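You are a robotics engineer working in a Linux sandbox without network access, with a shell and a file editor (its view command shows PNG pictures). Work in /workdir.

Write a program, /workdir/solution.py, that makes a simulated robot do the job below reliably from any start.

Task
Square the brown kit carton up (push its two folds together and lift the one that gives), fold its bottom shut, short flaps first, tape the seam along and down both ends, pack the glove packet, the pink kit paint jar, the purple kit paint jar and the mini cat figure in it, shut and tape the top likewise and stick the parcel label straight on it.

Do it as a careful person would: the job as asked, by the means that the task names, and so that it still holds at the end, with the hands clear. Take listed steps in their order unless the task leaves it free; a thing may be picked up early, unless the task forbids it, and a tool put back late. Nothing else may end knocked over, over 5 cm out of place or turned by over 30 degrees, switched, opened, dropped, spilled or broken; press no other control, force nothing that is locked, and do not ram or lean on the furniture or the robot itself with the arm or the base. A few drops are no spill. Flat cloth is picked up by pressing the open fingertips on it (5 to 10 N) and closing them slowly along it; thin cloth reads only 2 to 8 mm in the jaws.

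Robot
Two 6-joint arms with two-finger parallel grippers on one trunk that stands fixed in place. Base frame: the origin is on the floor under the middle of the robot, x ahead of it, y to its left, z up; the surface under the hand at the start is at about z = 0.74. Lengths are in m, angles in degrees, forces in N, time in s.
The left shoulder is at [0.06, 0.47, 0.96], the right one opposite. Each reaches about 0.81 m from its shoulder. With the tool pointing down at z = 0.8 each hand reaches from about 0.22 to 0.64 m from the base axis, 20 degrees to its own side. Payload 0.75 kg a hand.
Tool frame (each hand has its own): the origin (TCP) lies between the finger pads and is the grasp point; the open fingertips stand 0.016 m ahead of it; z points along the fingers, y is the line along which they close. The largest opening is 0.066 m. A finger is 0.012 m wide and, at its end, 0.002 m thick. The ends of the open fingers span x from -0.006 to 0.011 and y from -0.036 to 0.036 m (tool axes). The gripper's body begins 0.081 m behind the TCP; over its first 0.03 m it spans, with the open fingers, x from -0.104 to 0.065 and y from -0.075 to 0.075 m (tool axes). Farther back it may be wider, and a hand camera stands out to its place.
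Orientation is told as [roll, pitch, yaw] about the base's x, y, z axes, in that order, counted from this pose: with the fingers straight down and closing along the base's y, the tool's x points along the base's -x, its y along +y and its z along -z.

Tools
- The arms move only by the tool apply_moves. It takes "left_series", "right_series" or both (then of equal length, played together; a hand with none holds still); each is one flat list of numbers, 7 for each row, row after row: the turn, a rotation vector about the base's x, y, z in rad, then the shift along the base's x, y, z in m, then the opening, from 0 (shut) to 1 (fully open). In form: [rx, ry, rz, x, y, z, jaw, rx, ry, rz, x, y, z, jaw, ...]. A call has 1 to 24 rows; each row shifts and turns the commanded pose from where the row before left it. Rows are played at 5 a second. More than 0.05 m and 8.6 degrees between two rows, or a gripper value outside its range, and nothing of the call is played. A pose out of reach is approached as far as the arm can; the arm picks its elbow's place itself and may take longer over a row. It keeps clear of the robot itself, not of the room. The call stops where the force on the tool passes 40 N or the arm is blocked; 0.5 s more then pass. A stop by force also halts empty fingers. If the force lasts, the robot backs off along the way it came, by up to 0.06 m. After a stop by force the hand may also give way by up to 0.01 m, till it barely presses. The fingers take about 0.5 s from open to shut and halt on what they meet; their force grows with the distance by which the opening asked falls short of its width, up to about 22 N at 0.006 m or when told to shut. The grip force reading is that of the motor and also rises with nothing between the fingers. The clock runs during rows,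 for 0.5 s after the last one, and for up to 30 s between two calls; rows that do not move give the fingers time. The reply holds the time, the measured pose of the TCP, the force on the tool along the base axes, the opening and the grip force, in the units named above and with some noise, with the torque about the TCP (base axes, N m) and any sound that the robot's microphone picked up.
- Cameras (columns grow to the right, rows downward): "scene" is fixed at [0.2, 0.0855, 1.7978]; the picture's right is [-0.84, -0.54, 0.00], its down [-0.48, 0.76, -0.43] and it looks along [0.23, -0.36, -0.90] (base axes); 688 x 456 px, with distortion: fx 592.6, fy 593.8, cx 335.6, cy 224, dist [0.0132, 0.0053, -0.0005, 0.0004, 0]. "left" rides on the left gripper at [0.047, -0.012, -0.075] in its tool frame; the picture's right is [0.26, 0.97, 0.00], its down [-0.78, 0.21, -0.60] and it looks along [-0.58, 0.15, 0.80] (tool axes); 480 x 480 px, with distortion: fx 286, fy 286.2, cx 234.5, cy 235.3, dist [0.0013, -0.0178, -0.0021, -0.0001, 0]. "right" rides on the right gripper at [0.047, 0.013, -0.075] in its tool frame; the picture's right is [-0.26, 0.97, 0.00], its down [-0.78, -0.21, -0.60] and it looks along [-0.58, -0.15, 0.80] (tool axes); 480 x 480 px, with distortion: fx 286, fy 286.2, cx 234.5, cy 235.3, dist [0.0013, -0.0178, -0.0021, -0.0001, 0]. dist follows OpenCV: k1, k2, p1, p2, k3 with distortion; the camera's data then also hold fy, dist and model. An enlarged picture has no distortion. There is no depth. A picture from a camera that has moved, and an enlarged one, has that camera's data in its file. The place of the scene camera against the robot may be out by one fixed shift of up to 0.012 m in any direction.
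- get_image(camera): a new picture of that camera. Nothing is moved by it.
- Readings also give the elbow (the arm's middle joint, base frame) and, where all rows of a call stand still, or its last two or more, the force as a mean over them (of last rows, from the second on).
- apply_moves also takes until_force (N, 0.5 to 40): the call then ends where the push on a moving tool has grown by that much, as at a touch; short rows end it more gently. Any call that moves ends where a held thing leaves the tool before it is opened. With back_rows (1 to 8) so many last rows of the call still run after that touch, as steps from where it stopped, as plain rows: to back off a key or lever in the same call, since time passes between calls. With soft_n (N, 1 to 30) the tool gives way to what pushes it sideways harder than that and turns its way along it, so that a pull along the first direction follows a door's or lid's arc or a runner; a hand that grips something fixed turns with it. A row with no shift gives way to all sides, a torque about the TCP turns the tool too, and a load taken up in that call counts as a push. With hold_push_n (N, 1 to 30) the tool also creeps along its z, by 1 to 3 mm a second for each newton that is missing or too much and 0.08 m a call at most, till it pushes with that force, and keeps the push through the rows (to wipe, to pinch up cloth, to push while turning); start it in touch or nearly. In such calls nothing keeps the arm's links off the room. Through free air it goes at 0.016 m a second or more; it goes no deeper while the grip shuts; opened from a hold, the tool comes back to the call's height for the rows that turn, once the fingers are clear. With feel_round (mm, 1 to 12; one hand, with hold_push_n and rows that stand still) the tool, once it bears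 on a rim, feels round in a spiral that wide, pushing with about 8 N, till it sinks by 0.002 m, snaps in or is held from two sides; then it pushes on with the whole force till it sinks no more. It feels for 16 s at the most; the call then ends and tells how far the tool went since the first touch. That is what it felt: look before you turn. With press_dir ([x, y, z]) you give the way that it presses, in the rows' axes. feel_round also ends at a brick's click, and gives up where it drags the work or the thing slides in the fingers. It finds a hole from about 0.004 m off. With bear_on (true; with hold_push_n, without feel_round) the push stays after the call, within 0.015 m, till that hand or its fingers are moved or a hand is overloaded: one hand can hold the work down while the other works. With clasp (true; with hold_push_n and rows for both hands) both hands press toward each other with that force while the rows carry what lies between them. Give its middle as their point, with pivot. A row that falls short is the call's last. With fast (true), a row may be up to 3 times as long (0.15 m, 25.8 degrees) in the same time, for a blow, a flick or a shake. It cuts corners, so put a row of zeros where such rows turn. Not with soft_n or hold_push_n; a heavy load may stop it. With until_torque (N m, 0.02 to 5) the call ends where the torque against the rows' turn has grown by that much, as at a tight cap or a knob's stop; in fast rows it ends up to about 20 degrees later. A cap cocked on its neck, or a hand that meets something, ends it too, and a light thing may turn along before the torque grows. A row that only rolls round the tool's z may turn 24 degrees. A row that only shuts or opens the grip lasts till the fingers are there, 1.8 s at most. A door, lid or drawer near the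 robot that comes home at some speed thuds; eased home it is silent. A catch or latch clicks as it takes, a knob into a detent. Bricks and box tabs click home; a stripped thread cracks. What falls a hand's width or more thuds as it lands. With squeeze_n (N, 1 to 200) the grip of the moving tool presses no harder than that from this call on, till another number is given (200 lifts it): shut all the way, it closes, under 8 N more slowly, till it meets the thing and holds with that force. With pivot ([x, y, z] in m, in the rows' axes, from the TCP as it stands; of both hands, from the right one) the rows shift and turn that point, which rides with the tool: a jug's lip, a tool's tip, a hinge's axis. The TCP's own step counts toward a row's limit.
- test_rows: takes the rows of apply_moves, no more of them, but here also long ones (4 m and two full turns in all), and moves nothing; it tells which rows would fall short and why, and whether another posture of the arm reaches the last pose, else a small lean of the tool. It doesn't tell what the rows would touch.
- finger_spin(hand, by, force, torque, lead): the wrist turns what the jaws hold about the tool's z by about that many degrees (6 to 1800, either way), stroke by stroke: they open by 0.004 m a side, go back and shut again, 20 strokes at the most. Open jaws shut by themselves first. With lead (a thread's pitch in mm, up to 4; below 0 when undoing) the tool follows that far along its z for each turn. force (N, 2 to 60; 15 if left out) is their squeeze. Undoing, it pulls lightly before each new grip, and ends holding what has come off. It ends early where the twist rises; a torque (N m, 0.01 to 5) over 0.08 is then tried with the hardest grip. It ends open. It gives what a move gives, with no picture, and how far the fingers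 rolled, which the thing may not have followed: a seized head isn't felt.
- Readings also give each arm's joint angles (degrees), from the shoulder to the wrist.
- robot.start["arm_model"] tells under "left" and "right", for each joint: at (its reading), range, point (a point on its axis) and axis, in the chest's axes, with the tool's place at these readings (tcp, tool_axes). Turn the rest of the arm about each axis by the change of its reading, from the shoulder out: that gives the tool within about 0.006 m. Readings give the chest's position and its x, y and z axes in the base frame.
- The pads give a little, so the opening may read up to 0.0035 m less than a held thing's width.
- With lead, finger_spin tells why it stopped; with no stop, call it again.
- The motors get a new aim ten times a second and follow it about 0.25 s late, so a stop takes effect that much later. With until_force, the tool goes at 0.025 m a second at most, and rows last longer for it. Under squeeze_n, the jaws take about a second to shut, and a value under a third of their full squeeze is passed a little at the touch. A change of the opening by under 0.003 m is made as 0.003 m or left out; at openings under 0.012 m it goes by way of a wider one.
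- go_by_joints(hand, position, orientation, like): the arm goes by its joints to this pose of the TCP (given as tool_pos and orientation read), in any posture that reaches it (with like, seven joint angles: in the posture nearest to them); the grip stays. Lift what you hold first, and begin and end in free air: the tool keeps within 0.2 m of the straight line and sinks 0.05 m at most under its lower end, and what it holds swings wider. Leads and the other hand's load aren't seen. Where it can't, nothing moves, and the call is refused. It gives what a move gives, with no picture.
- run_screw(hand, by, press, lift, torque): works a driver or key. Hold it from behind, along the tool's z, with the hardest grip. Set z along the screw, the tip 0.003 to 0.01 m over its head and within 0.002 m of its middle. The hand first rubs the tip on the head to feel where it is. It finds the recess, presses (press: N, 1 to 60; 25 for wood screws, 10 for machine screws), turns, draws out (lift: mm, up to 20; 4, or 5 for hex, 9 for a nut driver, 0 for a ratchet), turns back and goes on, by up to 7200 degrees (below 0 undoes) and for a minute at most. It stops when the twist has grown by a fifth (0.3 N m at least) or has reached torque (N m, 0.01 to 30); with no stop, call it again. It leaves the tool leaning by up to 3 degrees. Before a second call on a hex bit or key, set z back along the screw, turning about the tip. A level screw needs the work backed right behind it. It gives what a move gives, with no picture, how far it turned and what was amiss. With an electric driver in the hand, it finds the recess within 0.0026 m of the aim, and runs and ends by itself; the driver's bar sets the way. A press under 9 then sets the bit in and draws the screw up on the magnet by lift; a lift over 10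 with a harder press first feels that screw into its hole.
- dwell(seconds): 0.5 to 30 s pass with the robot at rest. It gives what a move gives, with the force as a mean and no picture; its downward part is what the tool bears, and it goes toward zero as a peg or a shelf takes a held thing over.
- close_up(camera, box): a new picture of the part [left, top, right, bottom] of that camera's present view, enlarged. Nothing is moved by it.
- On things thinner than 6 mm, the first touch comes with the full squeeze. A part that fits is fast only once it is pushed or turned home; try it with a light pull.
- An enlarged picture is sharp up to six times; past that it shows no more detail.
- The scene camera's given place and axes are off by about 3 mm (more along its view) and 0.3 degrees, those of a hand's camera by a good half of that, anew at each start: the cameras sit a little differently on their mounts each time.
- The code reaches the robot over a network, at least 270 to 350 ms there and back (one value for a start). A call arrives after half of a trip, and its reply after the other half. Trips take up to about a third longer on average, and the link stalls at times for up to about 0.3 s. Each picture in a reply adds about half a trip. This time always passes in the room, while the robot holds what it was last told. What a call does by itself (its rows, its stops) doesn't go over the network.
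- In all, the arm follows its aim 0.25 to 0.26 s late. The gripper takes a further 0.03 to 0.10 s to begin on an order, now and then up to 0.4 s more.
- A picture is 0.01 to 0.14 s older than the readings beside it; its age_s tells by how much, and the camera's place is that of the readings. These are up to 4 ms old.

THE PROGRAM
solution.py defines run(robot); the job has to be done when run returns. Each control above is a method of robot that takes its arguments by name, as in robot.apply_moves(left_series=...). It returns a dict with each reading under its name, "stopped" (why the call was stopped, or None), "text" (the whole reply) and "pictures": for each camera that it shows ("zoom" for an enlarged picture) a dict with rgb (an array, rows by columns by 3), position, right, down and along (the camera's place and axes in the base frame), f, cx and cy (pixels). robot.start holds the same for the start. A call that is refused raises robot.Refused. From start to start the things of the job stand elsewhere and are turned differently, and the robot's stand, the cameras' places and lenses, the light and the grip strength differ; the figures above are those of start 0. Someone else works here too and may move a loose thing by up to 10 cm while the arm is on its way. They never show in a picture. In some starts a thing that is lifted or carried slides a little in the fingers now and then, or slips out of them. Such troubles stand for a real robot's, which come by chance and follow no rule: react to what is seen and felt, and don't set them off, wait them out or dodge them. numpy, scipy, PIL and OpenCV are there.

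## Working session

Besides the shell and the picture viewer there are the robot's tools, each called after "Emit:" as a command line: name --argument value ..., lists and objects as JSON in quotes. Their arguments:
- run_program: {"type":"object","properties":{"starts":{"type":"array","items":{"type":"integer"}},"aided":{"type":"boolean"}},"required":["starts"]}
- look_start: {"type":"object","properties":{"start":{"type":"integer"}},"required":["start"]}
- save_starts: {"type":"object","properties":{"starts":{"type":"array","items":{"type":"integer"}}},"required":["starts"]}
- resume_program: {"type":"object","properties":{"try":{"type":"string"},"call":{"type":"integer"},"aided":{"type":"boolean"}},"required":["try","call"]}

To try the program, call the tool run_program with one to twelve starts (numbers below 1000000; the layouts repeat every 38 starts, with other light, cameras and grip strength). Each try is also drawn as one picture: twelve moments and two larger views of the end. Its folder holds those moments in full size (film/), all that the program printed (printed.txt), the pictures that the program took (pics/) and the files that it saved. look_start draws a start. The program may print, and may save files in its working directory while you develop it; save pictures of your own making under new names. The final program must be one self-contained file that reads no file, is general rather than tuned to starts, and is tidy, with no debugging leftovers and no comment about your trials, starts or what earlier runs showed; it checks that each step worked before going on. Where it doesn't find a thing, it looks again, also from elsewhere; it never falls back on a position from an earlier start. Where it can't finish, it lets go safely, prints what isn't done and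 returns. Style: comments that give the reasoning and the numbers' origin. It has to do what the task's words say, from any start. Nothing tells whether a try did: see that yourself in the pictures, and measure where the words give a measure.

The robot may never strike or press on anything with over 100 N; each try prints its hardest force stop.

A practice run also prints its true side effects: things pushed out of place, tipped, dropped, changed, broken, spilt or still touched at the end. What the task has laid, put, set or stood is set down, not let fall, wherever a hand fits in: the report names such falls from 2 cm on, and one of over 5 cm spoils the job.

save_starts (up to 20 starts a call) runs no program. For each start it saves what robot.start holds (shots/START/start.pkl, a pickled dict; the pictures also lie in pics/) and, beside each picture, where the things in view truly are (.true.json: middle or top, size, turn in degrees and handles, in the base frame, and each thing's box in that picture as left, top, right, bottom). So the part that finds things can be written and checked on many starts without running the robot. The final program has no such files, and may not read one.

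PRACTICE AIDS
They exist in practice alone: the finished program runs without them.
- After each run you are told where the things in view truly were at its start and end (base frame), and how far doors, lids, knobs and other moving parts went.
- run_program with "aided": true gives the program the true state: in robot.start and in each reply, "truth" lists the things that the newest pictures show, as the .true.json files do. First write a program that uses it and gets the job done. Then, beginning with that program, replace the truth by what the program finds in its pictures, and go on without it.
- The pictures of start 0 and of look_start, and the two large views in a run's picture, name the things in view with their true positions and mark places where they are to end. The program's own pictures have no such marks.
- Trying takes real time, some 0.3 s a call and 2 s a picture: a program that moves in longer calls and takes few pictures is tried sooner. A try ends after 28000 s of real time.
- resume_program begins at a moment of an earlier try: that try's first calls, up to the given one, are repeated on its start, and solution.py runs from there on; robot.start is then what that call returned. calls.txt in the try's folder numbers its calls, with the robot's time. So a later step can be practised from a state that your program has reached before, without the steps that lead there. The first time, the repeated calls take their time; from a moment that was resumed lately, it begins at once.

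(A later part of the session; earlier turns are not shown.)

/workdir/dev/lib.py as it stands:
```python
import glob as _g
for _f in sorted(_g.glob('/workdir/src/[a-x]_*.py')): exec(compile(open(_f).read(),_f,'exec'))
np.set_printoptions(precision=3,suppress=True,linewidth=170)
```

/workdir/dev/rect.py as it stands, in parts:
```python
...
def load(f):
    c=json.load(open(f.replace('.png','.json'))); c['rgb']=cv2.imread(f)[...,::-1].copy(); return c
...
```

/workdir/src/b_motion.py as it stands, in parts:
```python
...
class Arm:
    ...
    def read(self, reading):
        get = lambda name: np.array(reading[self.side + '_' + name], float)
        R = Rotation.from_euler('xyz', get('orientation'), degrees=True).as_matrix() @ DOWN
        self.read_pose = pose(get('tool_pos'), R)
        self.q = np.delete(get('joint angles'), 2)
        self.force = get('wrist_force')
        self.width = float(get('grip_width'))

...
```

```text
start 12: the program ran to its end; ended at 104 s after 48 calls; force stops 0; side effects: none; picture: runs/079_start12/film.png
truly, at the start (base frame, m): glove packet middle [0.447, 0.049, 0.753], turned 79.0 degrees; brown kit carton inside top [0.407, -0.143, 0.818], turned -103.0 degrees; kit paint jar middle [0.326, 0.16, 0.765], turned -100.0 degrees; kit paint jar middle [0.396, 0.249, 0.765], turned 69.0 degrees; mini cat figure middle [0.53, 0.012, 0.778], turned -90.0 degrees; parcel label middle [0.614, 0.107, 0.815], turned -86.0 degrees; brown kit carton left bottom flap middle [0.375, -0.1, 0.748], turned to 0.0 degrees (shut 90.0, open 0.0); brown kit carton front bottom flap middle [0.364, -0.133, 0.742], turned to 0.0 degrees (shut 90.0, open 0.0); brown kit carton back bottom flap middle [0.331, -0.279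, 0.751], turned to 0.0 degrees (shut 90.0, open 0.0); brown kit carton left wall middle [0.458, -0.119, 0.748], turned to 2.0 degrees (shut 90.0, open 0.0); brown kit carton back wall middle [0.417, -0.299, 0.751], turned to 178.0 degrees (shut 90.0, open 0.0); brown kit carton left top flap middle [0.541, -0.137, 0.748], turned to 0.0 degrees (shut 90.0, open 0.0); brown kit carton front top flap middle [0.537, -0.172, 0.742], turned to 0.0 degrees (shut 90.0, open 0.0); label feeder middle [0.64, 0.109, 0.777], turned -86.0 degrees
truly, at the end (base frame, m): brown kit carton middle [0.45, -0.153, 0.742], turned -103.0 degrees; glove packet middle [0.447, 0.049, 0.753], turned 79.0 degrees; brown kit carton inside top [0.407, -0.143, 0.818], turned -103.0 degrees; kit paint jar middle [0.326, 0.16, 0.765], turned -100.0 degrees; kit paint jar middle [0.396, 0.249, 0.765], turned 69.0 degrees; mini cat figure middle [0.53, 0.012, 0.778], turned -90.0 degrees; parcel label middle [0.614, 0.107, 0.815], turned -86.0 degrees; brown kit carton right bottom flap middle [0.327, -0.314, 0.744], turned to -0.0 degrees (shut 90.0, open 0.0); brown kit carton back bottom flap middle [0.331, -0.279, 0.751], turned to 0.0 degrees (shut 90.0, open 0.0); brown kit carton back wall middle [0.417, -0.299, 0.751], turned to 178.0 degrees (shut 90.0, open 0.0); brown kit carton back top flap middle [0.504, -0.319, 0.751], turned to 0.0 degrees (shut 90.0, open 0.0); brown kit carton front bottom flap middle [0.364, -0.133, 0.742], turned to 0.0 degrees (shut 90.0, open 0.0); brown kit carton left bottom flap middle [0.375, -0.1, 0.748], turned to 0.0 degrees (shut 90.0, open 0.0); red tape gun middle [0.564, -0.603, 0.769], turned 9.0 degrees
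truly, parts that move: brown kit carton left bottom flap turns from 90 (shut) to 0 (open) degrees: 0 at the start, 0 to 0 on the way, 0 at the end; brown kit carton front bottom flap turns from 90 (shut) to 0 (open) degrees: 0 at the start, 0 to 0 on the way, 0 at the end; brown kit carton back bottom flap turns from 90 (shut) to 0 (open) degrees: 0 at the start, 0 to 0 on the way, 0 at the end; brown kit carton left wall turns from 90 (shut) to 0 (open) degrees: 2 at the start, 2 to 2 on the way, 2 at the end; brown kit carton back wall turns from 90 (shut) to 0 (open) degrees: 178 at the start, 178 to 178 on the way, 178 at the end; brown kit carton left top flap turns from 90 (shut) to 0 (open) degrees: 0 at the start, 0 to 0 on the way, 0 at the end; brown kit carton front top flap turns from 90 (shut) to 0 (open) degrees: 0 at the start, 0 to 0 on the way, 0 at the end; brown kit carton back top flap turns from 90 (shut) to 0 (open) degrees: 0 at the start, 0 to 0 on the way, 0 at the end

start 15: the program ran to its end; ended at 111 s after 52 calls; force stops 0; side effects: none; picture: runs/079_start15/film.png
truly, at the start (base frame, m): brown kit carton middle [0.443, -0.274, 0.742], turned -100.0 degrees; glove packet middle [0.524, 0.24, 0.753], turned -35.0 degrees; brown kit carton inside top [0.399, -0.266, 0.818], turned -100.0 degrees; kit paint jar middle [0.543, -0.066, 0.765], turned -164.0 degrees; kit paint jar middle [0.409, -0.051, 0.765], turned 119.0 degrees; mini cat figure middle [0.633, -0.126, 0.778], turned -2.0 degrees; parcel label middle [0.598, 0.078, 0.815], turned -114.0 degrees; brown kit carton left bottom flap middle [0.365, -0.225, 0.748], turned to 0.0 degrees (shut 90.0, open 0.0); brown kit carton front bottom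 flap middle [0.355, -0.259, 0.742], turned to 0.0 degrees (shut 90.0, open 0.0); brown kit carton left wall middle [0.449, -0.239, 0.748], turned to 2.0 degrees (shut 90.0, open 0.0); label feeder middle [0.621, 0.067, 0.777], turned -114.0 degrees; brown kit carton back bottom flap middle [0.33, -0.406, 0.751], turned to 0.0 degrees (shut 90.0, open 0.0); brown kit carton left top flap middle [0.533, -0.253, 0.748], turned to 0.0 degrees (shut 90.0, open 0.0); brown kit carton back wall middle [0.417, -0.421, 0.751], turned to 178.0 degrees (shut 90.0, open 0.0); brown kit carton front top flap middle [0.53, -0.289, 0.742], turned to 0.0 degrees (shut 90.0, open 0.0); brown kit carton back top flap middle [0.505, -0.436, 0.751], turned to 0.0 degrees (shut 90.0, open 0.0)
truly, at the end (base frame, m): brown kit carton middle [0.443, -0.274, 0.742], turned -100.0 degrees; glove packet middle [0.524, 0.24, 0.753], turned -35.0 degrees; brown kit carton inside top [0.399, -0.266, 0.818], turned -100.0 degrees; kit paint jar middle [0.543, -0.066, 0.765], turned -164.0 degrees; kit paint jar middle [0.409, -0.051, 0.765], turned 119.0 degrees; mini cat figure middle [0.633, -0.126, 0.778], turned -2.0 degrees; parcel label middle [0.598, 0.078, 0.815], turned -114.0 degrees; brown kit carton back bottom flap middle [0.33, -0.406, 0.751], turned to 0.0 degrees (shut 90.0, open 0.0); brown kit carton back wall middle [0.417, -0.421, 0.751], turned to 178.0 degrees (shut 90.0, open 0.0); brown kit carton front bottom flap middle [0.355, -0.259, 0.742], turned to 0.0 degrees (shut 90.0, open 0.0); brown kit carton left bottom flap middle [0.365, -0.225, 0.748], turned to 0.0 degrees (shut 90.0, open 0.0); brown kit carton back top flap middle [0.505, -0.436, 0.751], turned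 to 0.0 degrees (shut 90.0, open 0.0); brown kit carton left wall middle [0.449, -0.239, 0.748], turned to 2.0 degrees (shut 90.0, open 0.0); brown kit carton front top flap middle [0.53, -0.289, 0.742], turned to 0.0 degrees (shut 90.0, open 0.0); red tape gun middle [0.512, -0.624, 0.769], turned 18.0 degrees; brown kit carton left top flap middle [0.533, -0.253, 0.748], turned to 0.0 degrees (shut 90.0, open 0.0)
truly, parts that move: brown kit carton left bottom flap turns from 90 (shut) to 0 (open) degrees: 0 at the start, 0 to 0 on the way, 0 at the end; brown kit carton front bottom flap turns from 90 (shut) to 0 (open) degrees: 0 at the start, 0 to 0 on the way, 0 at the end; brown kit carton left wall turns from 90 (shut) to 0 (open) degrees: 2 at the start, 2 to 2 on the way, 2 at the end; brown kit carton back bottom flap turns from 90 (shut) to 0 (open) degrees: 0 at the start, 0 to 0 on the way, 0 at the end; brown kit carton left top flap turns from 90 (shut) to 0 (open) degrees: 0 at the start, 0 to 0 on the way, 0 at the end; brown kit carton back wall turns from 90 (shut) to 0 (open) degrees: 178 at the start, 178 to 178 on the way, 178 at the end; brown kit carton front top flap turns from 90 (shut) to 0 (open) degrees: 0 at the start, 0 to 0 on the way, 0 at the end; brown kit carton back top flap turns from 90 (shut) to 0 (open) degrees: 0 at the start, 0 to 0 on the way, 0 at the end

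start 16: the program ran to its end; ended at 99 s after 49 calls; force stops 0; side effects: none; picture: runs/079_start16/film.png
truly, at the start (base frame, m): brown kit carton middle [0.385, -0.13, 0.742], turned -118.0 degrees; glove packet middle [0.338, 0.055, 0.753], turned 16.0 degrees; brown kit carton inside top [0.345, -0.109, 0.818], turned -118.0 degrees; kit paint jar middle [0.302, 0.169, 0.765], turned -1.0 degrees; kit paint jar middle [0.552, -0.043, 0.765], turned -31.0 degrees; mini cat figure middle [0.303, 0.273, 0.778], turned 119.0 degrees; parcel label middle [0.413, 0.189, 0.815], turned -82.0 degrees; brown kit carton left bottom flap middle [0.326, -0.06, 0.748], turned to 0.0 degrees (shut 90.0, open 0.0); brown kit carton left wall middle [0.401, -0.099, 0.748], turned to 2.0 degrees (shut 90.0, open 0.0); brown kit carton front bottom flap middle [0.306, -0.089, 0.742], turned to 0.0 degrees (shut 90.0, open 0.0); brown kit carton left top flap middle [0.477, -0.138, 0.748], turned to 0.0 degrees (shut 90.0, open 0.0); brown kit carton front top flap middle [0.464, -0.171, 0.742], turned to 0.0 degrees (shut 90.0, open 0.0); brown kit carton back bottom flap middle [0.237, -0.222, 0.751], turned to 0.0 degrees (shut 90.0, open 0.0); brown kit carton back wall middle [0.316, -0.263, 0.751], turned to 178.0 degrees (shut 90.0, open 0.0); brown kit carton back top flap middle [0.394, -0.304, 0.751], turned to 0.0 degrees (shut 90.0, open 0.0); label feeder middle [0.439, 0.192, 0.777], turned -82.0 degrees
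truly, at the end (base frame, m): brown kit carton middle [0.385, -0.13, 0.742], turned -118.0 degrees; glove packet middle [0.338, 0.055, 0.753], turned 16.0 degrees; brown kit carton inside top [0.345, -0.109, 0.818], turned -118.0 degrees; kit paint jar middle [0.302, 0.169, 0.765], turned -1.0 degrees; kit paint jar middle [0.552, -0.043, 0.765], turned -31.0 degrees; mini cat figure middle [0.303, 0.273, 0.778], turned 119.0 degrees; parcel label middle [0.413, 0.189, 0.815], turned -82.0 degrees; label feeder middle [0.439, 0.192, 0.777], turned -82.0 degrees; brown kit carton right top flap middle [0.375, -0.333, 0.744], turned to -0.0 degrees (shut 90.0, open 0.0); brown kit carton right wall middle [0.299, -0.294, 0.744], turned to 2.0 degrees (shut 90.0, open 0.0); red tape gun middle [0.425, -0.517, 0.769], turned 27.0 degrees; brown kit carton back top flap middle [0.394, -0.304, 0.751], turned to 0.0 degrees (shut 90.0, open 0.0); brown kit carton back wall middle [0.316, -0.263, 0.751], turned to 178.0 degrees (shut 90.0, open 0.0); brown kit carton back bottom flap middle [0.237, -0.222, 0.751], turned to 0.0 degrees (shut 90.0, open 0.0); brown kit carton front top flap middle [0.464, -0.171, 0.742], turned to 0.0 degrees (shut 90.0, open 0.0); brown kit carton left bottom flap middle [0.326, -0.06, 0.748], turned to 0.0 degrees (shut 90.0, open 0.0)
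truly, parts that move: brown kit carton left bottom flap turns from 90 (shut) to 0 (open) degrees: 0 at the start, 0 to 0 on the way, 0 at the end; brown kit carton left wall turns from 90 (shut) to 0 (open) degrees: 2 at the start, 2 to 2 on the way, 2 at the end; brown kit carton front bottom flap turns from 90 (shut) to 0 (open) degrees: 0 at the start, 0 to 0 on the way, 0 at the end; brown kit carton left top flap turns from 90 (shut) to 0 (open) degrees: 0 at the start, 0 to 0 on the way, 0 at the end; brown kit carton front top flap turns from 90 (shut) to 0 (open) degrees: 0 at the start, 0 to 0 on the way, 0 at the end; brown kit carton back bottom flap turns from 90 (shut) to 0 (open) degrees: 0 at the start, 0 to 0 on the way, 0 at the end; brown kit carton back wall turns from 90 (shut) to 0 (open) degrees: 178 at the start, 178 to 178 on the way, 178 at the end; brown kit carton back top flap turns from 90 (shut) to 0 (open) degrees: 0 at the start, 0 to 0 on the way, 0 at the end

start 21: the program ran to its end; ended at 108 s after 52 calls; force stops 0; side effects: none; picture: runs/079_start21/film.png
truly, at the start (base frame, m): brown kit carton middle [0.473, -0.185, 0.742], turned -61.0 degrees; glove packet middle [0.365, 0.209, 0.753], turned -141.0 degrees; brown kit carton inside top [0.434, -0.207, 0.818], turned -61.0 degrees; kit paint jar middle [0.451, 0.105, 0.765], turned -33.0 degrees; kit paint jar middle [0.519, 0.218, 0.765], turned -166.0 degrees; mini cat figure middle [0.413, 0.35, 0.778], turned 113.0 degrees; parcel label middle [0.589, 0.099, 0.815], turned -79.0 degrees; brown kit carton left bottom flap middle [0.382, -0.195, 0.748], turned to 0.0 degrees (shut 90.0, open 0.0); brown kit carton front bottom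 flap middle [0.396, -0.228, 0.742], turned to 0.0 degrees (shut 90.0, open 0.0); brown kit carton left wall middle [0.456, -0.154, 0.748], turned to 2.0 degrees (shut 90.0, open 0.0); brown kit carton left top flap middle [0.531, -0.113, 0.748], turned to 0.0 degrees (shut 90.0, open 0.0); brown kit carton front top flap middle [0.551, -0.142, 0.742], turned to 0.0 degrees (shut 90.0, open 0.0)
truly, at the end (base frame, m): brown kit carton middle [0.473, -0.185, 0.742], turned -61.0 degrees; glove packet middle [0.365, 0.209, 0.753], turned -141.0 degrees; brown kit carton inside top [0.434, -0.207, 0.818], turned -61.0 degrees; kit paint jar middle [0.519, 0.218, 0.765], turned -166.0 degrees; mini cat figure middle [0.413, 0.35, 0.778], turned 113.0 degrees; parcel label middle [0.589, 0.099, 0.815], turned -79.0 degrees; brown kit carton back bottom flap middle [0.468, -0.359, 0.751], turned to 0.0 degrees (shut 90.0, open 0.0); red tape gun middle [0.457, -0.569, 0.769], turned 20.0 degrees; brown kit carton front bottom flap middle [0.396, -0.228, 0.742], turned to 0.0 degrees (shut 90.0, open 0.0); brown kit carton left bottom flap middle [0.382, -0.195, 0.748], turned to 0.0 degrees (shut 90.0, open 0.0); brown kit carton back wall middle [0.546, -0.317, 0.751], turned to 178.0 degrees (shut 90.0, open 0.0); brown kit carton left wall middle [0.456, -0.154, 0.748], turned to 2.0 degrees (shut 90.0, open 0.0)
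truly, parts that move: brown kit carton left bottom flap turns from 90 (shut) to 0 (open) degrees: 0 at the start, 0 to 0 on the way, 0 at the end; brown kit carton front bottom flap turns from 90 (shut) to 0 (open) degrees: 0 at the start, 0 to 0 on the way, 0 at the end; brown kit carton left wall turns from 90 (shut) to 0 (open) degrees: 2 at the start, 2 to 2 on the way, 2 at the end; brown kit carton left top flap turns from 90 (shut) to 0 (open) degrees: 0 at the start, 0 to 0 on the way, 0 at the end; brown kit carton front top flap turns from 90 (shut) to 0 (open) degrees: 0 at the start, 0 to 0 on the way, 0 at the end; brown kit carton back bottom flap turns from 90 (shut) to 0 (open) degrees: 0 at the start, 0 to 0 on the way, 0 at the end; brown kit carton back wall turns from 90 (shut) to 0 (open) degrees: 178 at the start, 178 to 178 on the way, 178 at the end; brown kit carton right bottom flap turns from 90 (shut) to 0 (open) degrees: -0 at the start, -0 to -0 on the way, -0 at the end

start 24: the program ran to its end; ended at 97 s after 46 calls; force stops 0; side effects: none; picture: runs/079_start24/film.png
truly, at the start (base frame, m): glove packet middle [0.395, 0.072, 0.753], turned 177.0 degrees; brown kit carton inside top [0.412, -0.255, 0.818], turned -112.0 degrees; kit paint jar middle [0.641, -0.117, 0.765], turned 115.0 degrees; kit paint jar middle [0.54, -0.091, 0.765], turned 109.0 degrees; mini cat figure middle [0.425, -0.025, 0.778], turned 52.0 degrees; parcel label middle [0.582, 0.072, 0.815], turned -94.0 degrees; brown kit carton back wall middle [0.397, -0.411, 0.751], turned to 178.0 degrees (shut 90.0, open 0.0); brown kit carton back bottom flap middle [0.315, -0.377, 0.751], turned to 0.0 degrees (shut 90.0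, open 0.0); brown kit carton back top flap middle [0.48, -0.444, 0.751], turned to 0.0 degrees (shut 90.0, open 0.0); brown kit carton front bottom flap middle [0.371, -0.238, 0.742], turned to 0.0 degrees (shut 90.0, open 0.0); brown kit carton left wall middle [0.467, -0.239, 0.748], turned to 2.0 degrees (shut 90.0, open 0.0); brown kit carton left bottom flap middle [0.388, -0.207, 0.748], turned to 0.0 degrees (shut 90.0, open 0.0); brown kit carton front top flap middle [0.536, -0.305, 0.742], turned to 0.0 degrees (shut 90.0, open 0.0); brown kit carton left top flap middle [0.546, -0.271, 0.748], turned to 0.0 degrees (shut 90.0, open 0.0); label feeder middle [0.608, 0.07, 0.777], turned -94.0 degrees
truly, at the end (base frame, m): glove packet middle [0.395, 0.072, 0.753], turned 177.0 degrees; brown kit carton inside top [0.412, -0.255, 0.818], turned -112.0 degrees; kit paint jar middle [0.641, -0.117, 0.765], turned 115.0 degrees; kit paint jar middle [0.54, -0.091, 0.765], turned 109.0 degrees; mini cat figure middle [0.425, -0.025, 0.778], turned 52.0 degrees; parcel label middle [0.582, 0.072, 0.815], turned -94.0 degrees; brown kit carton back bottom flap middle [0.315, -0.377, 0.751], turned to 0.0 degrees (shut 90.0, open 0.0); brown kit carton back wall middle [0.397, -0.411, 0.751], turned to 178.0 degrees (shut 90.0, open 0.0); brown kit carton back top flap middle [0.48, -0.444, 0.751], turned to 0.0 degrees (shut 90.0, open 0.0); brown kit carton front bottom flap middle [0.371, -0.238, 0.742], turned to 0.0 degrees (shut 90.0, open 0.0); brown kit carton left bottom flap middle [0.388, -0.207, 0.748], turned to 0.0 degrees (shut 90.0, open 0.0); brown kit carton left wall middle [0.467, -0.239, 0.748], turned to 2.0 degrees (shut 90.0, open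 0.0); brown kit carton front top flap middle [0.536, -0.305, 0.742], turned to 0.0 degrees (shut 90.0, open 0.0); brown kit carton left top flap middle [0.546, -0.271, 0.748], turned to 0.0 degrees (shut 90.0, open 0.0)
truly, parts that move: brown kit carton back wall turns from 90 (shut) to 0 (open) degrees: 178 at the start, 178 to 178 on the way, 178 at the end; brown kit carton back bottom flap turns from 90 (shut) to 0 (open) degrees: 0 at the start, 0 to 0 on the way, 0 at the end; brown kit carton back top flap turns from 90 (shut) to 0 (open) degrees: 0 at the start, 0 to 0 on the way, 0 at the end; brown kit carton front bottom flap turns from 90 (shut) to 0 (open) degrees: 0 at the start, 0 to 0 on the way, 0 at the end; brown kit carton left wall turns from 90 (shut) to 0 (open) degrees: 2 at the start, 2 to 2 on the way, 2 at the end; brown kit carton left bottom flap turns from 90 (shut) to 0 (open) degrees: 0 at the start, 0 to 0 on the way, 0 at the end; brown kit carton front top flap turns from 90 (shut) to 0 (open) degrees: 0 at the start, 0 to 0 on the way, 0 at the end; brown kit carton left top flap turns from 90 (shut) to 0 (open) degrees: 0 at the start, 0 to 0 on the way, 0 at the end

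start 29: the program ran to its end; ended at 114 s after 54 calls; force stops 0; side effects: none; picture: runs/079_start29/film.png
truly, at the start (base frame, m): brown kit carton middle [0.422, -0.236, 0.742], turned -58.0 degrees; glove packet middle [0.328, 0.167, 0.753], turned -9.0 degrees; brown kit carton inside top [0.384, -0.259, 0.818], turned -58.0 degrees; kit paint jar middle [0.502, -0.039, 0.765], turned 161.0 degrees; kit paint jar middle [0.382, 0.315, 0.765], turned -118.0 degrees; mini cat figure middle [0.384, -0.018, 0.778], turned -10.0 degrees; parcel label middle [0.431, 0.119, 0.815], turned -93.0 degrees; label feeder middle [0.457, 0.118, 0.777], turned -93.0 degrees; brown kit carton left bottom flap middle [0.332, -0.251, 0.748], turned to 0.0 degrees (shut 90.0, open 0.0); brown kit carton front bottom flap middle [0.347, -0.282, 0.742], turned to 0.0 degrees (shut 90.0, open 0.0); brown kit carton left wall middle [0.404, -0.206, 0.748], turned to 2.0 degrees (shut 90.0, open 0.0); brown kit carton back bottom flap middle [0.426, -0.41, 0.751], turned to 0.0 degrees (shut 90.0, open 0.0); brown kit carton back wall middle [0.501, -0.363, 0.751], turned to 178.0 degrees (shut 90.0, open 0.0); brown kit carton left top flap middle [0.476, -0.161, 0.748], turned to 0.0 degrees (shut 90.0, open 0.0); brown kit carton front top flap middle [0.498, -0.189, 0.742], turned to 0.0 degrees (shut 90.0, open 0.0); brown kit carton back top flap middle [0.577, -0.317, 0.751], turned to 0.0 degrees (shut 90.0, open 0.0)
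truly, at the end (base frame, m): brown kit carton middle [0.422, -0.236, 0.742], turned -58.0 degrees; glove packet middle [0.328, 0.167, 0.753], turned -9.0 degrees; brown kit carton inside top [0.384, -0.259, 0.818], turned -58.0 degrees; kit paint jar middle [0.502, -0.039, 0.765], turned 161.0 degrees; kit paint jar middle [0.382, 0.315, 0.765], turned -118.0 degrees; mini cat figure middle [0.384, -0.018, 0.778], turned -10.0 degrees; parcel label middle [0.431, 0.119, 0.815], turned -93.0 degrees; brown kit carton back bottom flap middle [0.426, -0.41, 0.751], turned to 0.0 degrees (shut 90.0, open 0.0); brown kit carton front bottom flap middle [0.347, -0.282, 0.742], turned to 0.0 degrees (shut 90.0, open 0.0); brown kit carton left bottom flap middle [0.332, -0.251, 0.748], turned to 0.0 degrees (shut 90.0, open 0.0); label feeder middle [0.457, 0.118, 0.777], turned -93.0 degrees; red tape gun middle [0.428, -0.577, 0.769], turned -9.0 degrees; brown kit carton back wall middle [0.501, -0.363, 0.751], turned to 178.0 degrees (shut 90.0, open 0.0); brown kit carton left wall middle [0.404, -0.206, 0.748], turned to 2.0 degrees (shut 90.0, open 0.0); brown kit carton back top flap middle [0.577, -0.317, 0.751], turned to 0.0 degrees (shut 90.0, open 0.0); brown kit carton front top flap middle [0.498, -0.189, 0.742], turned to 0.0 degrees (shut 90.0, open 0.0)
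truly, parts that move: brown kit carton left bottom flap turns from 90 (shut) to 0 (open) degrees: 0 at the start, 0 to 0 on the way, 0 at the end; brown kit carton front bottom flap turns from 90 (shut) to 0 (open) degrees: 0 at the start, 0 to 0 on the way, 0 at the end; brown kit carton left wall turns from 90 (shut) to 0 (open) degrees: 2 at the start, 2 to 2 on the way, 2 at the end; brown kit carton back bottom flap turns from 90 (shut) to 0 (open) degrees: 0 at the start, 0 to 0 on the way, 0 at the end; brown kit carton back wall turns from 90 (shut) to 0 (open) degrees: 178 at the start, 178 to 178 on the way, 178 at the end; brown kit carton left top flap turns from 90 (shut) to 0 (open) degrees: 0 at the start, 0 to 0 on the way, 0 at the end; brown kit carton front top flap turns from 90 (shut) to 0 (open) degrees: 0 at the start, 0 to 0 on the way, 0 at the end; brown kit carton back top flap turns from 90 (shut) to 0 (open) degrees: 0 at the start, 0 to 0 on the way, 0 at the end

start 30: the program ran to its end; ended at 111 s after 54 calls; force stops 0; side effects: none; picture: runs/079_start30/film.png
truly, at the start (base frame, m): brown kit carton middle [0.443, -0.301, 0.742], turned -104.0 degrees; glove packet middle [0.321, 0.128, 0.753], turned -11.0 degrees; brown kit carton inside top [0.4, -0.29, 0.818], turned -104.0 degrees; kit paint jar middle [0.33, -0.113, 0.765], turned -42.0 degrees; kit paint jar middle [0.531, 0.176, 0.765], turned -106.0 degrees; mini cat figure middle [0.515, -0.133, 0.778], turned -91.0 degrees; parcel label middle [0.474, 0.006, 0.815], turned -58.0 degrees; label feeder middle [0.496, 0.02, 0.777], turned -58.0 degrees; brown kit carton back wall middle [0.405, -0.446, 0.751], turned to 178.0 degrees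 (shut 90.0, open 0.0); brown kit carton left wall middle [0.452, -0.267, 0.748], turned to 2.0 degrees (shut 90.0, open 0.0); brown kit carton back bottom flap middle [0.319, -0.424, 0.751], turned to 0.0 degrees (shut 90.0, open 0.0); brown kit carton front bottom flap middle [0.357, -0.278, 0.742], turned to 0.0 degrees (shut 90.0, open 0.0); brown kit carton left bottom flap middle [0.369, -0.245, 0.748], turned to 0.0 degrees (shut 90.0, open 0.0); brown kit carton back top flap middle [0.491, -0.468, 0.751], turned to 0.0 degrees (shut 90.0, open 0.0); brown kit carton front top flap middle [0.529, -0.323, 0.742], turned to 0.0 degrees (shut 90.0, open 0.0); brown kit carton left top flap middle [0.534, -0.288, 0.748], turned to 0.0 degrees (shut 90.0, open 0.0)
truly, at the end (base frame, m): brown kit carton middle [0.443, -0.301, 0.742], turned -104.0 degrees; glove packet middle [0.321, 0.128, 0.753], turned -11.0 degrees; brown kit carton inside top [0.4, -0.29, 0.818], turned -104.0 degrees; kit paint jar middle [0.33, -0.113, 0.765], turned -42.0 degrees; kit paint jar middle [0.531, 0.176, 0.765], turned -106.0 degrees; mini cat figure middle [0.515, -0.133, 0.778], turned -91.0 degrees; parcel label middle [0.474, 0.006, 0.815], turned -58.0 degrees; brown kit carton back bottom flap middle [0.319, -0.424, 0.751], turned to 0.0 degrees (shut 90.0, open 0.0); brown kit carton back wall middle [0.405, -0.446, 0.751], turned to 178.0 degrees (shut 90.0, open 0.0); brown kit carton front bottom flap middle [0.357, -0.278, 0.742], turned to 0.0 degrees (shut 90.0, open 0.0); brown kit carton left bottom flap middle [0.369, -0.245, 0.748], turned to 0.0 degrees (shut 90.0, open 0.0); brown kit carton back top flap middle [0.491, -0.468, 0.751], turned to 0.0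 degrees (shut 90.0, open 0.0); brown kit carton left wall middle [0.452, -0.267, 0.748], turned to 2.0 degrees (shut 90.0, open 0.0); brown kit carton front top flap middle [0.529, -0.323, 0.742], turned to 0.0 degrees (shut 90.0, open 0.0); brown kit carton left top flap middle [0.534, -0.288, 0.748], turned to 0.0 degrees (shut 90.0, open 0.0); label feeder middle [0.496, 0.02, 0.777], turned -58.0 degrees
truly, parts that move: brown kit carton back wall turns from 90 (shut) to 0 (open) degrees: 178 at the start, 178 to 178 on the way, 178 at the end; brown kit carton left wall turns from 90 (shut) to 0 (open) degrees: 2 at the start, 2 to 2 on the way, 2 at the end; brown kit carton back bottom flap turns from 90 (shut) to 0 (open) degrees: 0 at the start, 0 to 0 on the way, 0 at the end; brown kit carton front bottom flap turns from 90 (shut) to 0 (open) degrees: 0 at the start, 0 to 0 on the way, 0 at the end; brown kit carton left bottom flap turns from 90 (shut) to 0 (open) degrees: 0 at the start, 0 to 0 on the way, 0 at the end; brown kit carton back top flap turns from 90 (shut) to 0 (open) degrees: 0 at the start, 0 to 0 on the way, 0 at the end; brown kit carton front top flap turns from 90 (shut) to 0 (open) degrees: 0 at the start, 0 to 0 on the way, 0 at the end; brown kit carton left top flap turns from 90 (shut) to 0 (open) degrees: 0 at the start, 0 to 0 on the way, 0 at the end

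start 32: the program ran to its end; ended at 118 s after 56 calls; force stops 0; side effects: none; picture: runs/079_start32/film.png
truly, at the start (base frame, m): glove packet middle [0.381, -0.085, 0.753], turned -146.0 degrees; brown kit carton inside top [0.488, -0.31, 0.818], turned -72.0 degrees; kit paint jar middle [0.557, -0.031, 0.765], turned -141.0 degrees; kit paint jar middle [0.373, 0.179, 0.765], turned -76.0 degrees; mini cat figure middle [0.537, -0.126, 0.778], turned 79.0 degrees; parcel label middle [0.545, 0.103, 0.815], turned -104.0 degrees; label feeder middle [0.571, 0.097, 0.777], turned -104.0 degrees; brown kit carton front bottom flap middle [0.446, -0.324, 0.742], turned to 0.0 degrees (shut 90.0, open 0.0); brown kit carton left bottom flap middle [0.439, -0.29, 0.748], turned to 0.0 degrees (shut 90.0, open 0.0); brown kit carton back bottom flap middle [0.494, -0.467, 0.751], turned to 0.0 degrees (shut 90.0, open 0.0); brown kit carton right bottom flap middle [0.508, -0.499, 0.744], turned to -0.0 degrees (shut 90.0, open 0.0); brown kit carton left wall middle [0.52, -0.263, 0.748], turned to 2.0 degrees (shut 90.0, open 0.0); brown kit carton back wall middle [0.578, -0.439, 0.751], turned to 178.0 degrees (shut 90.0, open 0.0); brown kit carton right wall middle [0.589, -0.472, 0.744], turned to 2.0 degrees (shut 90.0, open 0.0); brown kit carton left top flap middle [0.6, -0.236, 0.748], turned to 0.0 degrees (shut 90.0, open 0.0); brown kit carton front top flap middle [0.615, -0.268, 0.742], turned to 0.0 degrees (shut 90.0, open 0.0)
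truly, at the end (base frame, m): brown kit carton middle [0.531, -0.296, 0.742], turned -72.0 degrees; glove packet middle [0.381, -0.085, 0.753], turned -146.0 degrees; brown kit carton inside top [0.488, -0.31, 0.818], turned -72.0 degrees; kit paint jar middle [0.557, -0.031, 0.765], turned -141.0 degrees; kit paint jar middle [0.373, 0.179, 0.765], turned -76.0 degrees; mini cat figure middle [0.537, -0.126, 0.778], turned 79.0 degrees; parcel label middle [0.545, 0.103, 0.815], turned -104.0 degrees; brown kit carton front bottom flap middle [0.446, -0.324, 0.742], turned to 0.0 degrees (shut 90.0, open 0.0); brown kit carton left bottom flap middle [0.439, -0.29, 0.748], turned to 0.0 degrees (shut 90.0, open 0.0); brown kit carton back bottom flap middle [0.494, -0.467, 0.751], turned to 0.0 degrees (shut 90.0, open 0.0); brown kit carton right bottom flap middle [0.508, -0.499, 0.744], turned to -0.0 degrees (shut 90.0, open 0.0); brown kit carton left wall middle [0.52, -0.263, 0.748], turned to 2.0 degrees (shut 90.0, open 0.0); brown kit carton back wall middle [0.578, -0.439, 0.751], turned to 178.0 degrees (shut 90.0, open 0.0); red tape gun middle [0.441, -0.682, 0.769], turned -13.0 degrees; label feeder middle [0.571, 0.097, 0.777], turned -104.0 degrees; brown kit carton right wall middle [0.589, -0.472, 0.744], turned to 2.0 degrees (shut 90.0, open 0.0)
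truly, parts that move: brown kit carton front bottom flap turns from 90 (shut) to 0 (open) degrees: 0 at the start, 0 to 0 on the way, 0 at the end; brown kit carton left bottom flap turns from 90 (shut) to 0 (open) degrees: 0 at the start, 0 to 0 on the way, 0 at the end; brown kit carton back bottom flap turns from 90 (shut) to 0 (open) degrees: 0 at the start, 0 to 0 on the way, 0 at the end; brown kit carton right bottom flap turns from 90 (shut) to 0 (open) degrees: -0 at the start, -0 to -0 on the way, -0 at the end; brown kit carton left wall turns from 90 (shut) to 0 (open) degrees: 2 at the start, 2 to 2 on the way, 2 at the end; brown kit carton back wall turns from 90 (shut) to 0 (open) degrees: 178 at the start, 178 to 178 on the way, 178 at the end; brown kit carton right wall turns from 90 (shut) to 0 (open) degrees: 2 at the start, 2 to 2 on the way, 2 at the end; brown kit carton left top flap turns from 90 (shut) to 0 (open) degrees: 0 at the start, 0 to 0 on the way, 0 at the end

start 35: the program ran to its end; ended at 104 s after 49 calls; force stops 0; side effects: none; picture: runs/079_start35/film.png
truly, at the start (base frame, m): brown kit carton middle [0.474, -0.105, 0.742], turned -90.0 degrees; glove packet middle [0.44, 0.348, 0.753], turned 91.0 degrees; brown kit carton inside top [0.429, -0.105, 0.818], turned -90.0 degrees; kit paint jar middle [0.566, 0.042, 0.765], turned 7.0 degrees; kit paint jar middle [0.497, 0.235, 0.765], turned 35.0 degrees; mini cat figure middle [0.352, 0.304, 0.778], turned -99.0 degrees; parcel label middle [0.594, 0.195, 0.815], turned -90.0 degrees; brown kit carton left bottom flap middle [0.389, -0.07, 0.748], turned to 0.0 degrees (shut 90.0, open 0.0); brown kit carton front bottom flap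 middle [0.385, -0.105, 0.742], turned to 0.0 degrees (shut 90.0, open 0.0); label feeder middle [0.62, 0.195, 0.777], turned -90.0 degrees; brown kit carton back bottom flap middle [0.385, -0.255, 0.751], turned to 0.0 degrees (shut 90.0, open 0.0); brown kit carton left wall middle [0.474, -0.07, 0.748], turned to 2.0 degrees (shut 90.0, open 0.0); brown kit carton back wall middle [0.474, -0.255, 0.751], turned to 178.0 degrees (shut 90.0, open 0.0); brown kit carton left top flap middle [0.559, -0.07, 0.748], turned to 0.0 degrees (shut 90.0, open 0.0)
truly, at the end (base frame, m): brown kit carton middle [0.474, -0.105, 0.742], turned -90.0 degrees; glove packet middle [0.44, 0.348, 0.753], turned 91.0 degrees; brown kit carton inside top [0.429, -0.105, 0.818], turned -90.0 degrees; kit paint jar middle [0.566, 0.042, 0.765], turned 7.0 degrees; kit paint jar middle [0.497, 0.235, 0.765], turned 35.0 degrees; mini cat figure middle [0.352, 0.304, 0.778], turned -99.0 degrees; parcel label middle [0.594, 0.195, 0.815], turned -90.0 degrees; brown kit carton right bottom flap middle [0.389, -0.29, 0.744], turned to -0.0 degrees (shut 90.0, open 0.0); brown kit carton back bottom flap middle [0.385, -0.255, 0.751], turned to 0.0 degrees (shut 90.0, open 0.0); red tape gun middle [0.488, -0.526, 0.769], turned 10.0 degrees; brown kit carton back wall middle [0.474, -0.255, 0.751], turned to 178.0 degrees (shut 90.0, open 0.0); brown kit carton back top flap middle [0.563, -0.255, 0.751], turned to 0.0 degrees (shut 90.0, open 0.0); label feeder middle [0.62, 0.195, 0.777], turned -90.0 degrees; brown kit carton front bottom flap middle [0.385, -0.105, 0.742], turned to 0.0 degrees (shut 90.0, open 0.0)
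truly, parts that move: brown kit carton left bottom flap turns from 90 (shut) to 0 (open) degrees: 0 at the start, 0 to 0 on the way, 0 at the end; brown kit carton front bottom flap turns from 90 (shut) to 0 (open) degrees: 0 at the start, 0 to 0 on the way, 0 at the end; brown kit carton back bottom flap turns from 90 (shut) to 0 (open) degrees: 0 at the start, 0 to 0 on the way, 0 at the end; brown kit carton left wall turns from 90 (shut) to 0 (open) degrees: 2 at the start, 2 to 2 on the way, 2 at the end; brown kit carton back wall turns from 90 (shut) to 0 (open) degrees: 178 at the start, 178 to 178 on the way, 178 at the end; brown kit carton left top flap turns from 90 (shut) to 0 (open) degrees: 0 at the start, 0 to 0 on the way, 0 at the end; brown kit carton back top flap turns from 90 (shut) to 0 (open) degrees: 0 at the start, 0 to 0 on the way, 0 at the end; brown kit carton front top flap turns from 90 (shut) to 0 (open) degrees: 0 at the start, 0 to 0 on the way, 0 at the end
```

```bash
cd /workdir; for d in $(ls -d runs/* | sort | tail -12); do echo $d $(ls $d/shot_* | wc -l) $(grep -v 'jump.*True\|CK' $d/log.txt | cut -c1-150); done
```

```text
runs/079_start1 21
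runs/079_start12 20 no hover cat figure
runs/079_start15 20 no hover cat figure
runs/079_start16 20 no hover pink jar
runs/079_start21 21
runs/079_start24 19 no hover pink jar no hover purple jar
runs/079_start29 21
runs/079_start30 21
runs/079_start32 21
runs/079_start35 20 no hover pink jar
runs/079_start4 21
runs/079_start8 20 no hover cat figure
```

```bash
cd /workdir
cat > dev/data.py <<'E'
import glob,json
def shots(run): return [pickle.load(open(f,'rb')) for f in sorted(glob.glob(f'/workdir/runs/{run}/shot_*.pkl'))]
def mont(ims,cols,w,out='/workdir/v/a.png'):
    ims=[cv2.resize(np.clip(i,0,255).astype(np.uint8),(w,int(i.shape[0]*w/i.shape[1])),interpolation=cv2.INTER_AREA) for i in ims]
    ims=[np.dstack([i]*3) if i.ndim==2 else i for i in ims]
    rows=[ims[k:k+cols] for k in range(0,len(ims),cols)]; o=[]
    for r in rows:
        R_=np.zeros((max(i.shape[0] for i in r),cols*w,3),np.uint8)
        for k,i in enumerate(r): R_[:i.shape[0],k*w:(k+1)*w]=i
        o.append(R_)
    cv2.imwrite(out,np.vstack(o)[...,::-1])
E
cat >> dev/lib.py <<'E'
exec(open('/workdir/dev/data.py').read())
E
python3 - <<'E'
exec(open('/workdir/dev/lib.py').read())
S=shots('079_start29'); print([(s['tag'],s['pic']['rgb'].shape) for s in S[:4]])
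mont([s['pic']['rgb'] for s in S[:20]],5,330)
E
```

```text
[('wide', (456, 688, 3)), ('zoom', (452, 688, 3)), ('zoom', (452, 688, 3)), ('survey', (480, 480, 3))]
```

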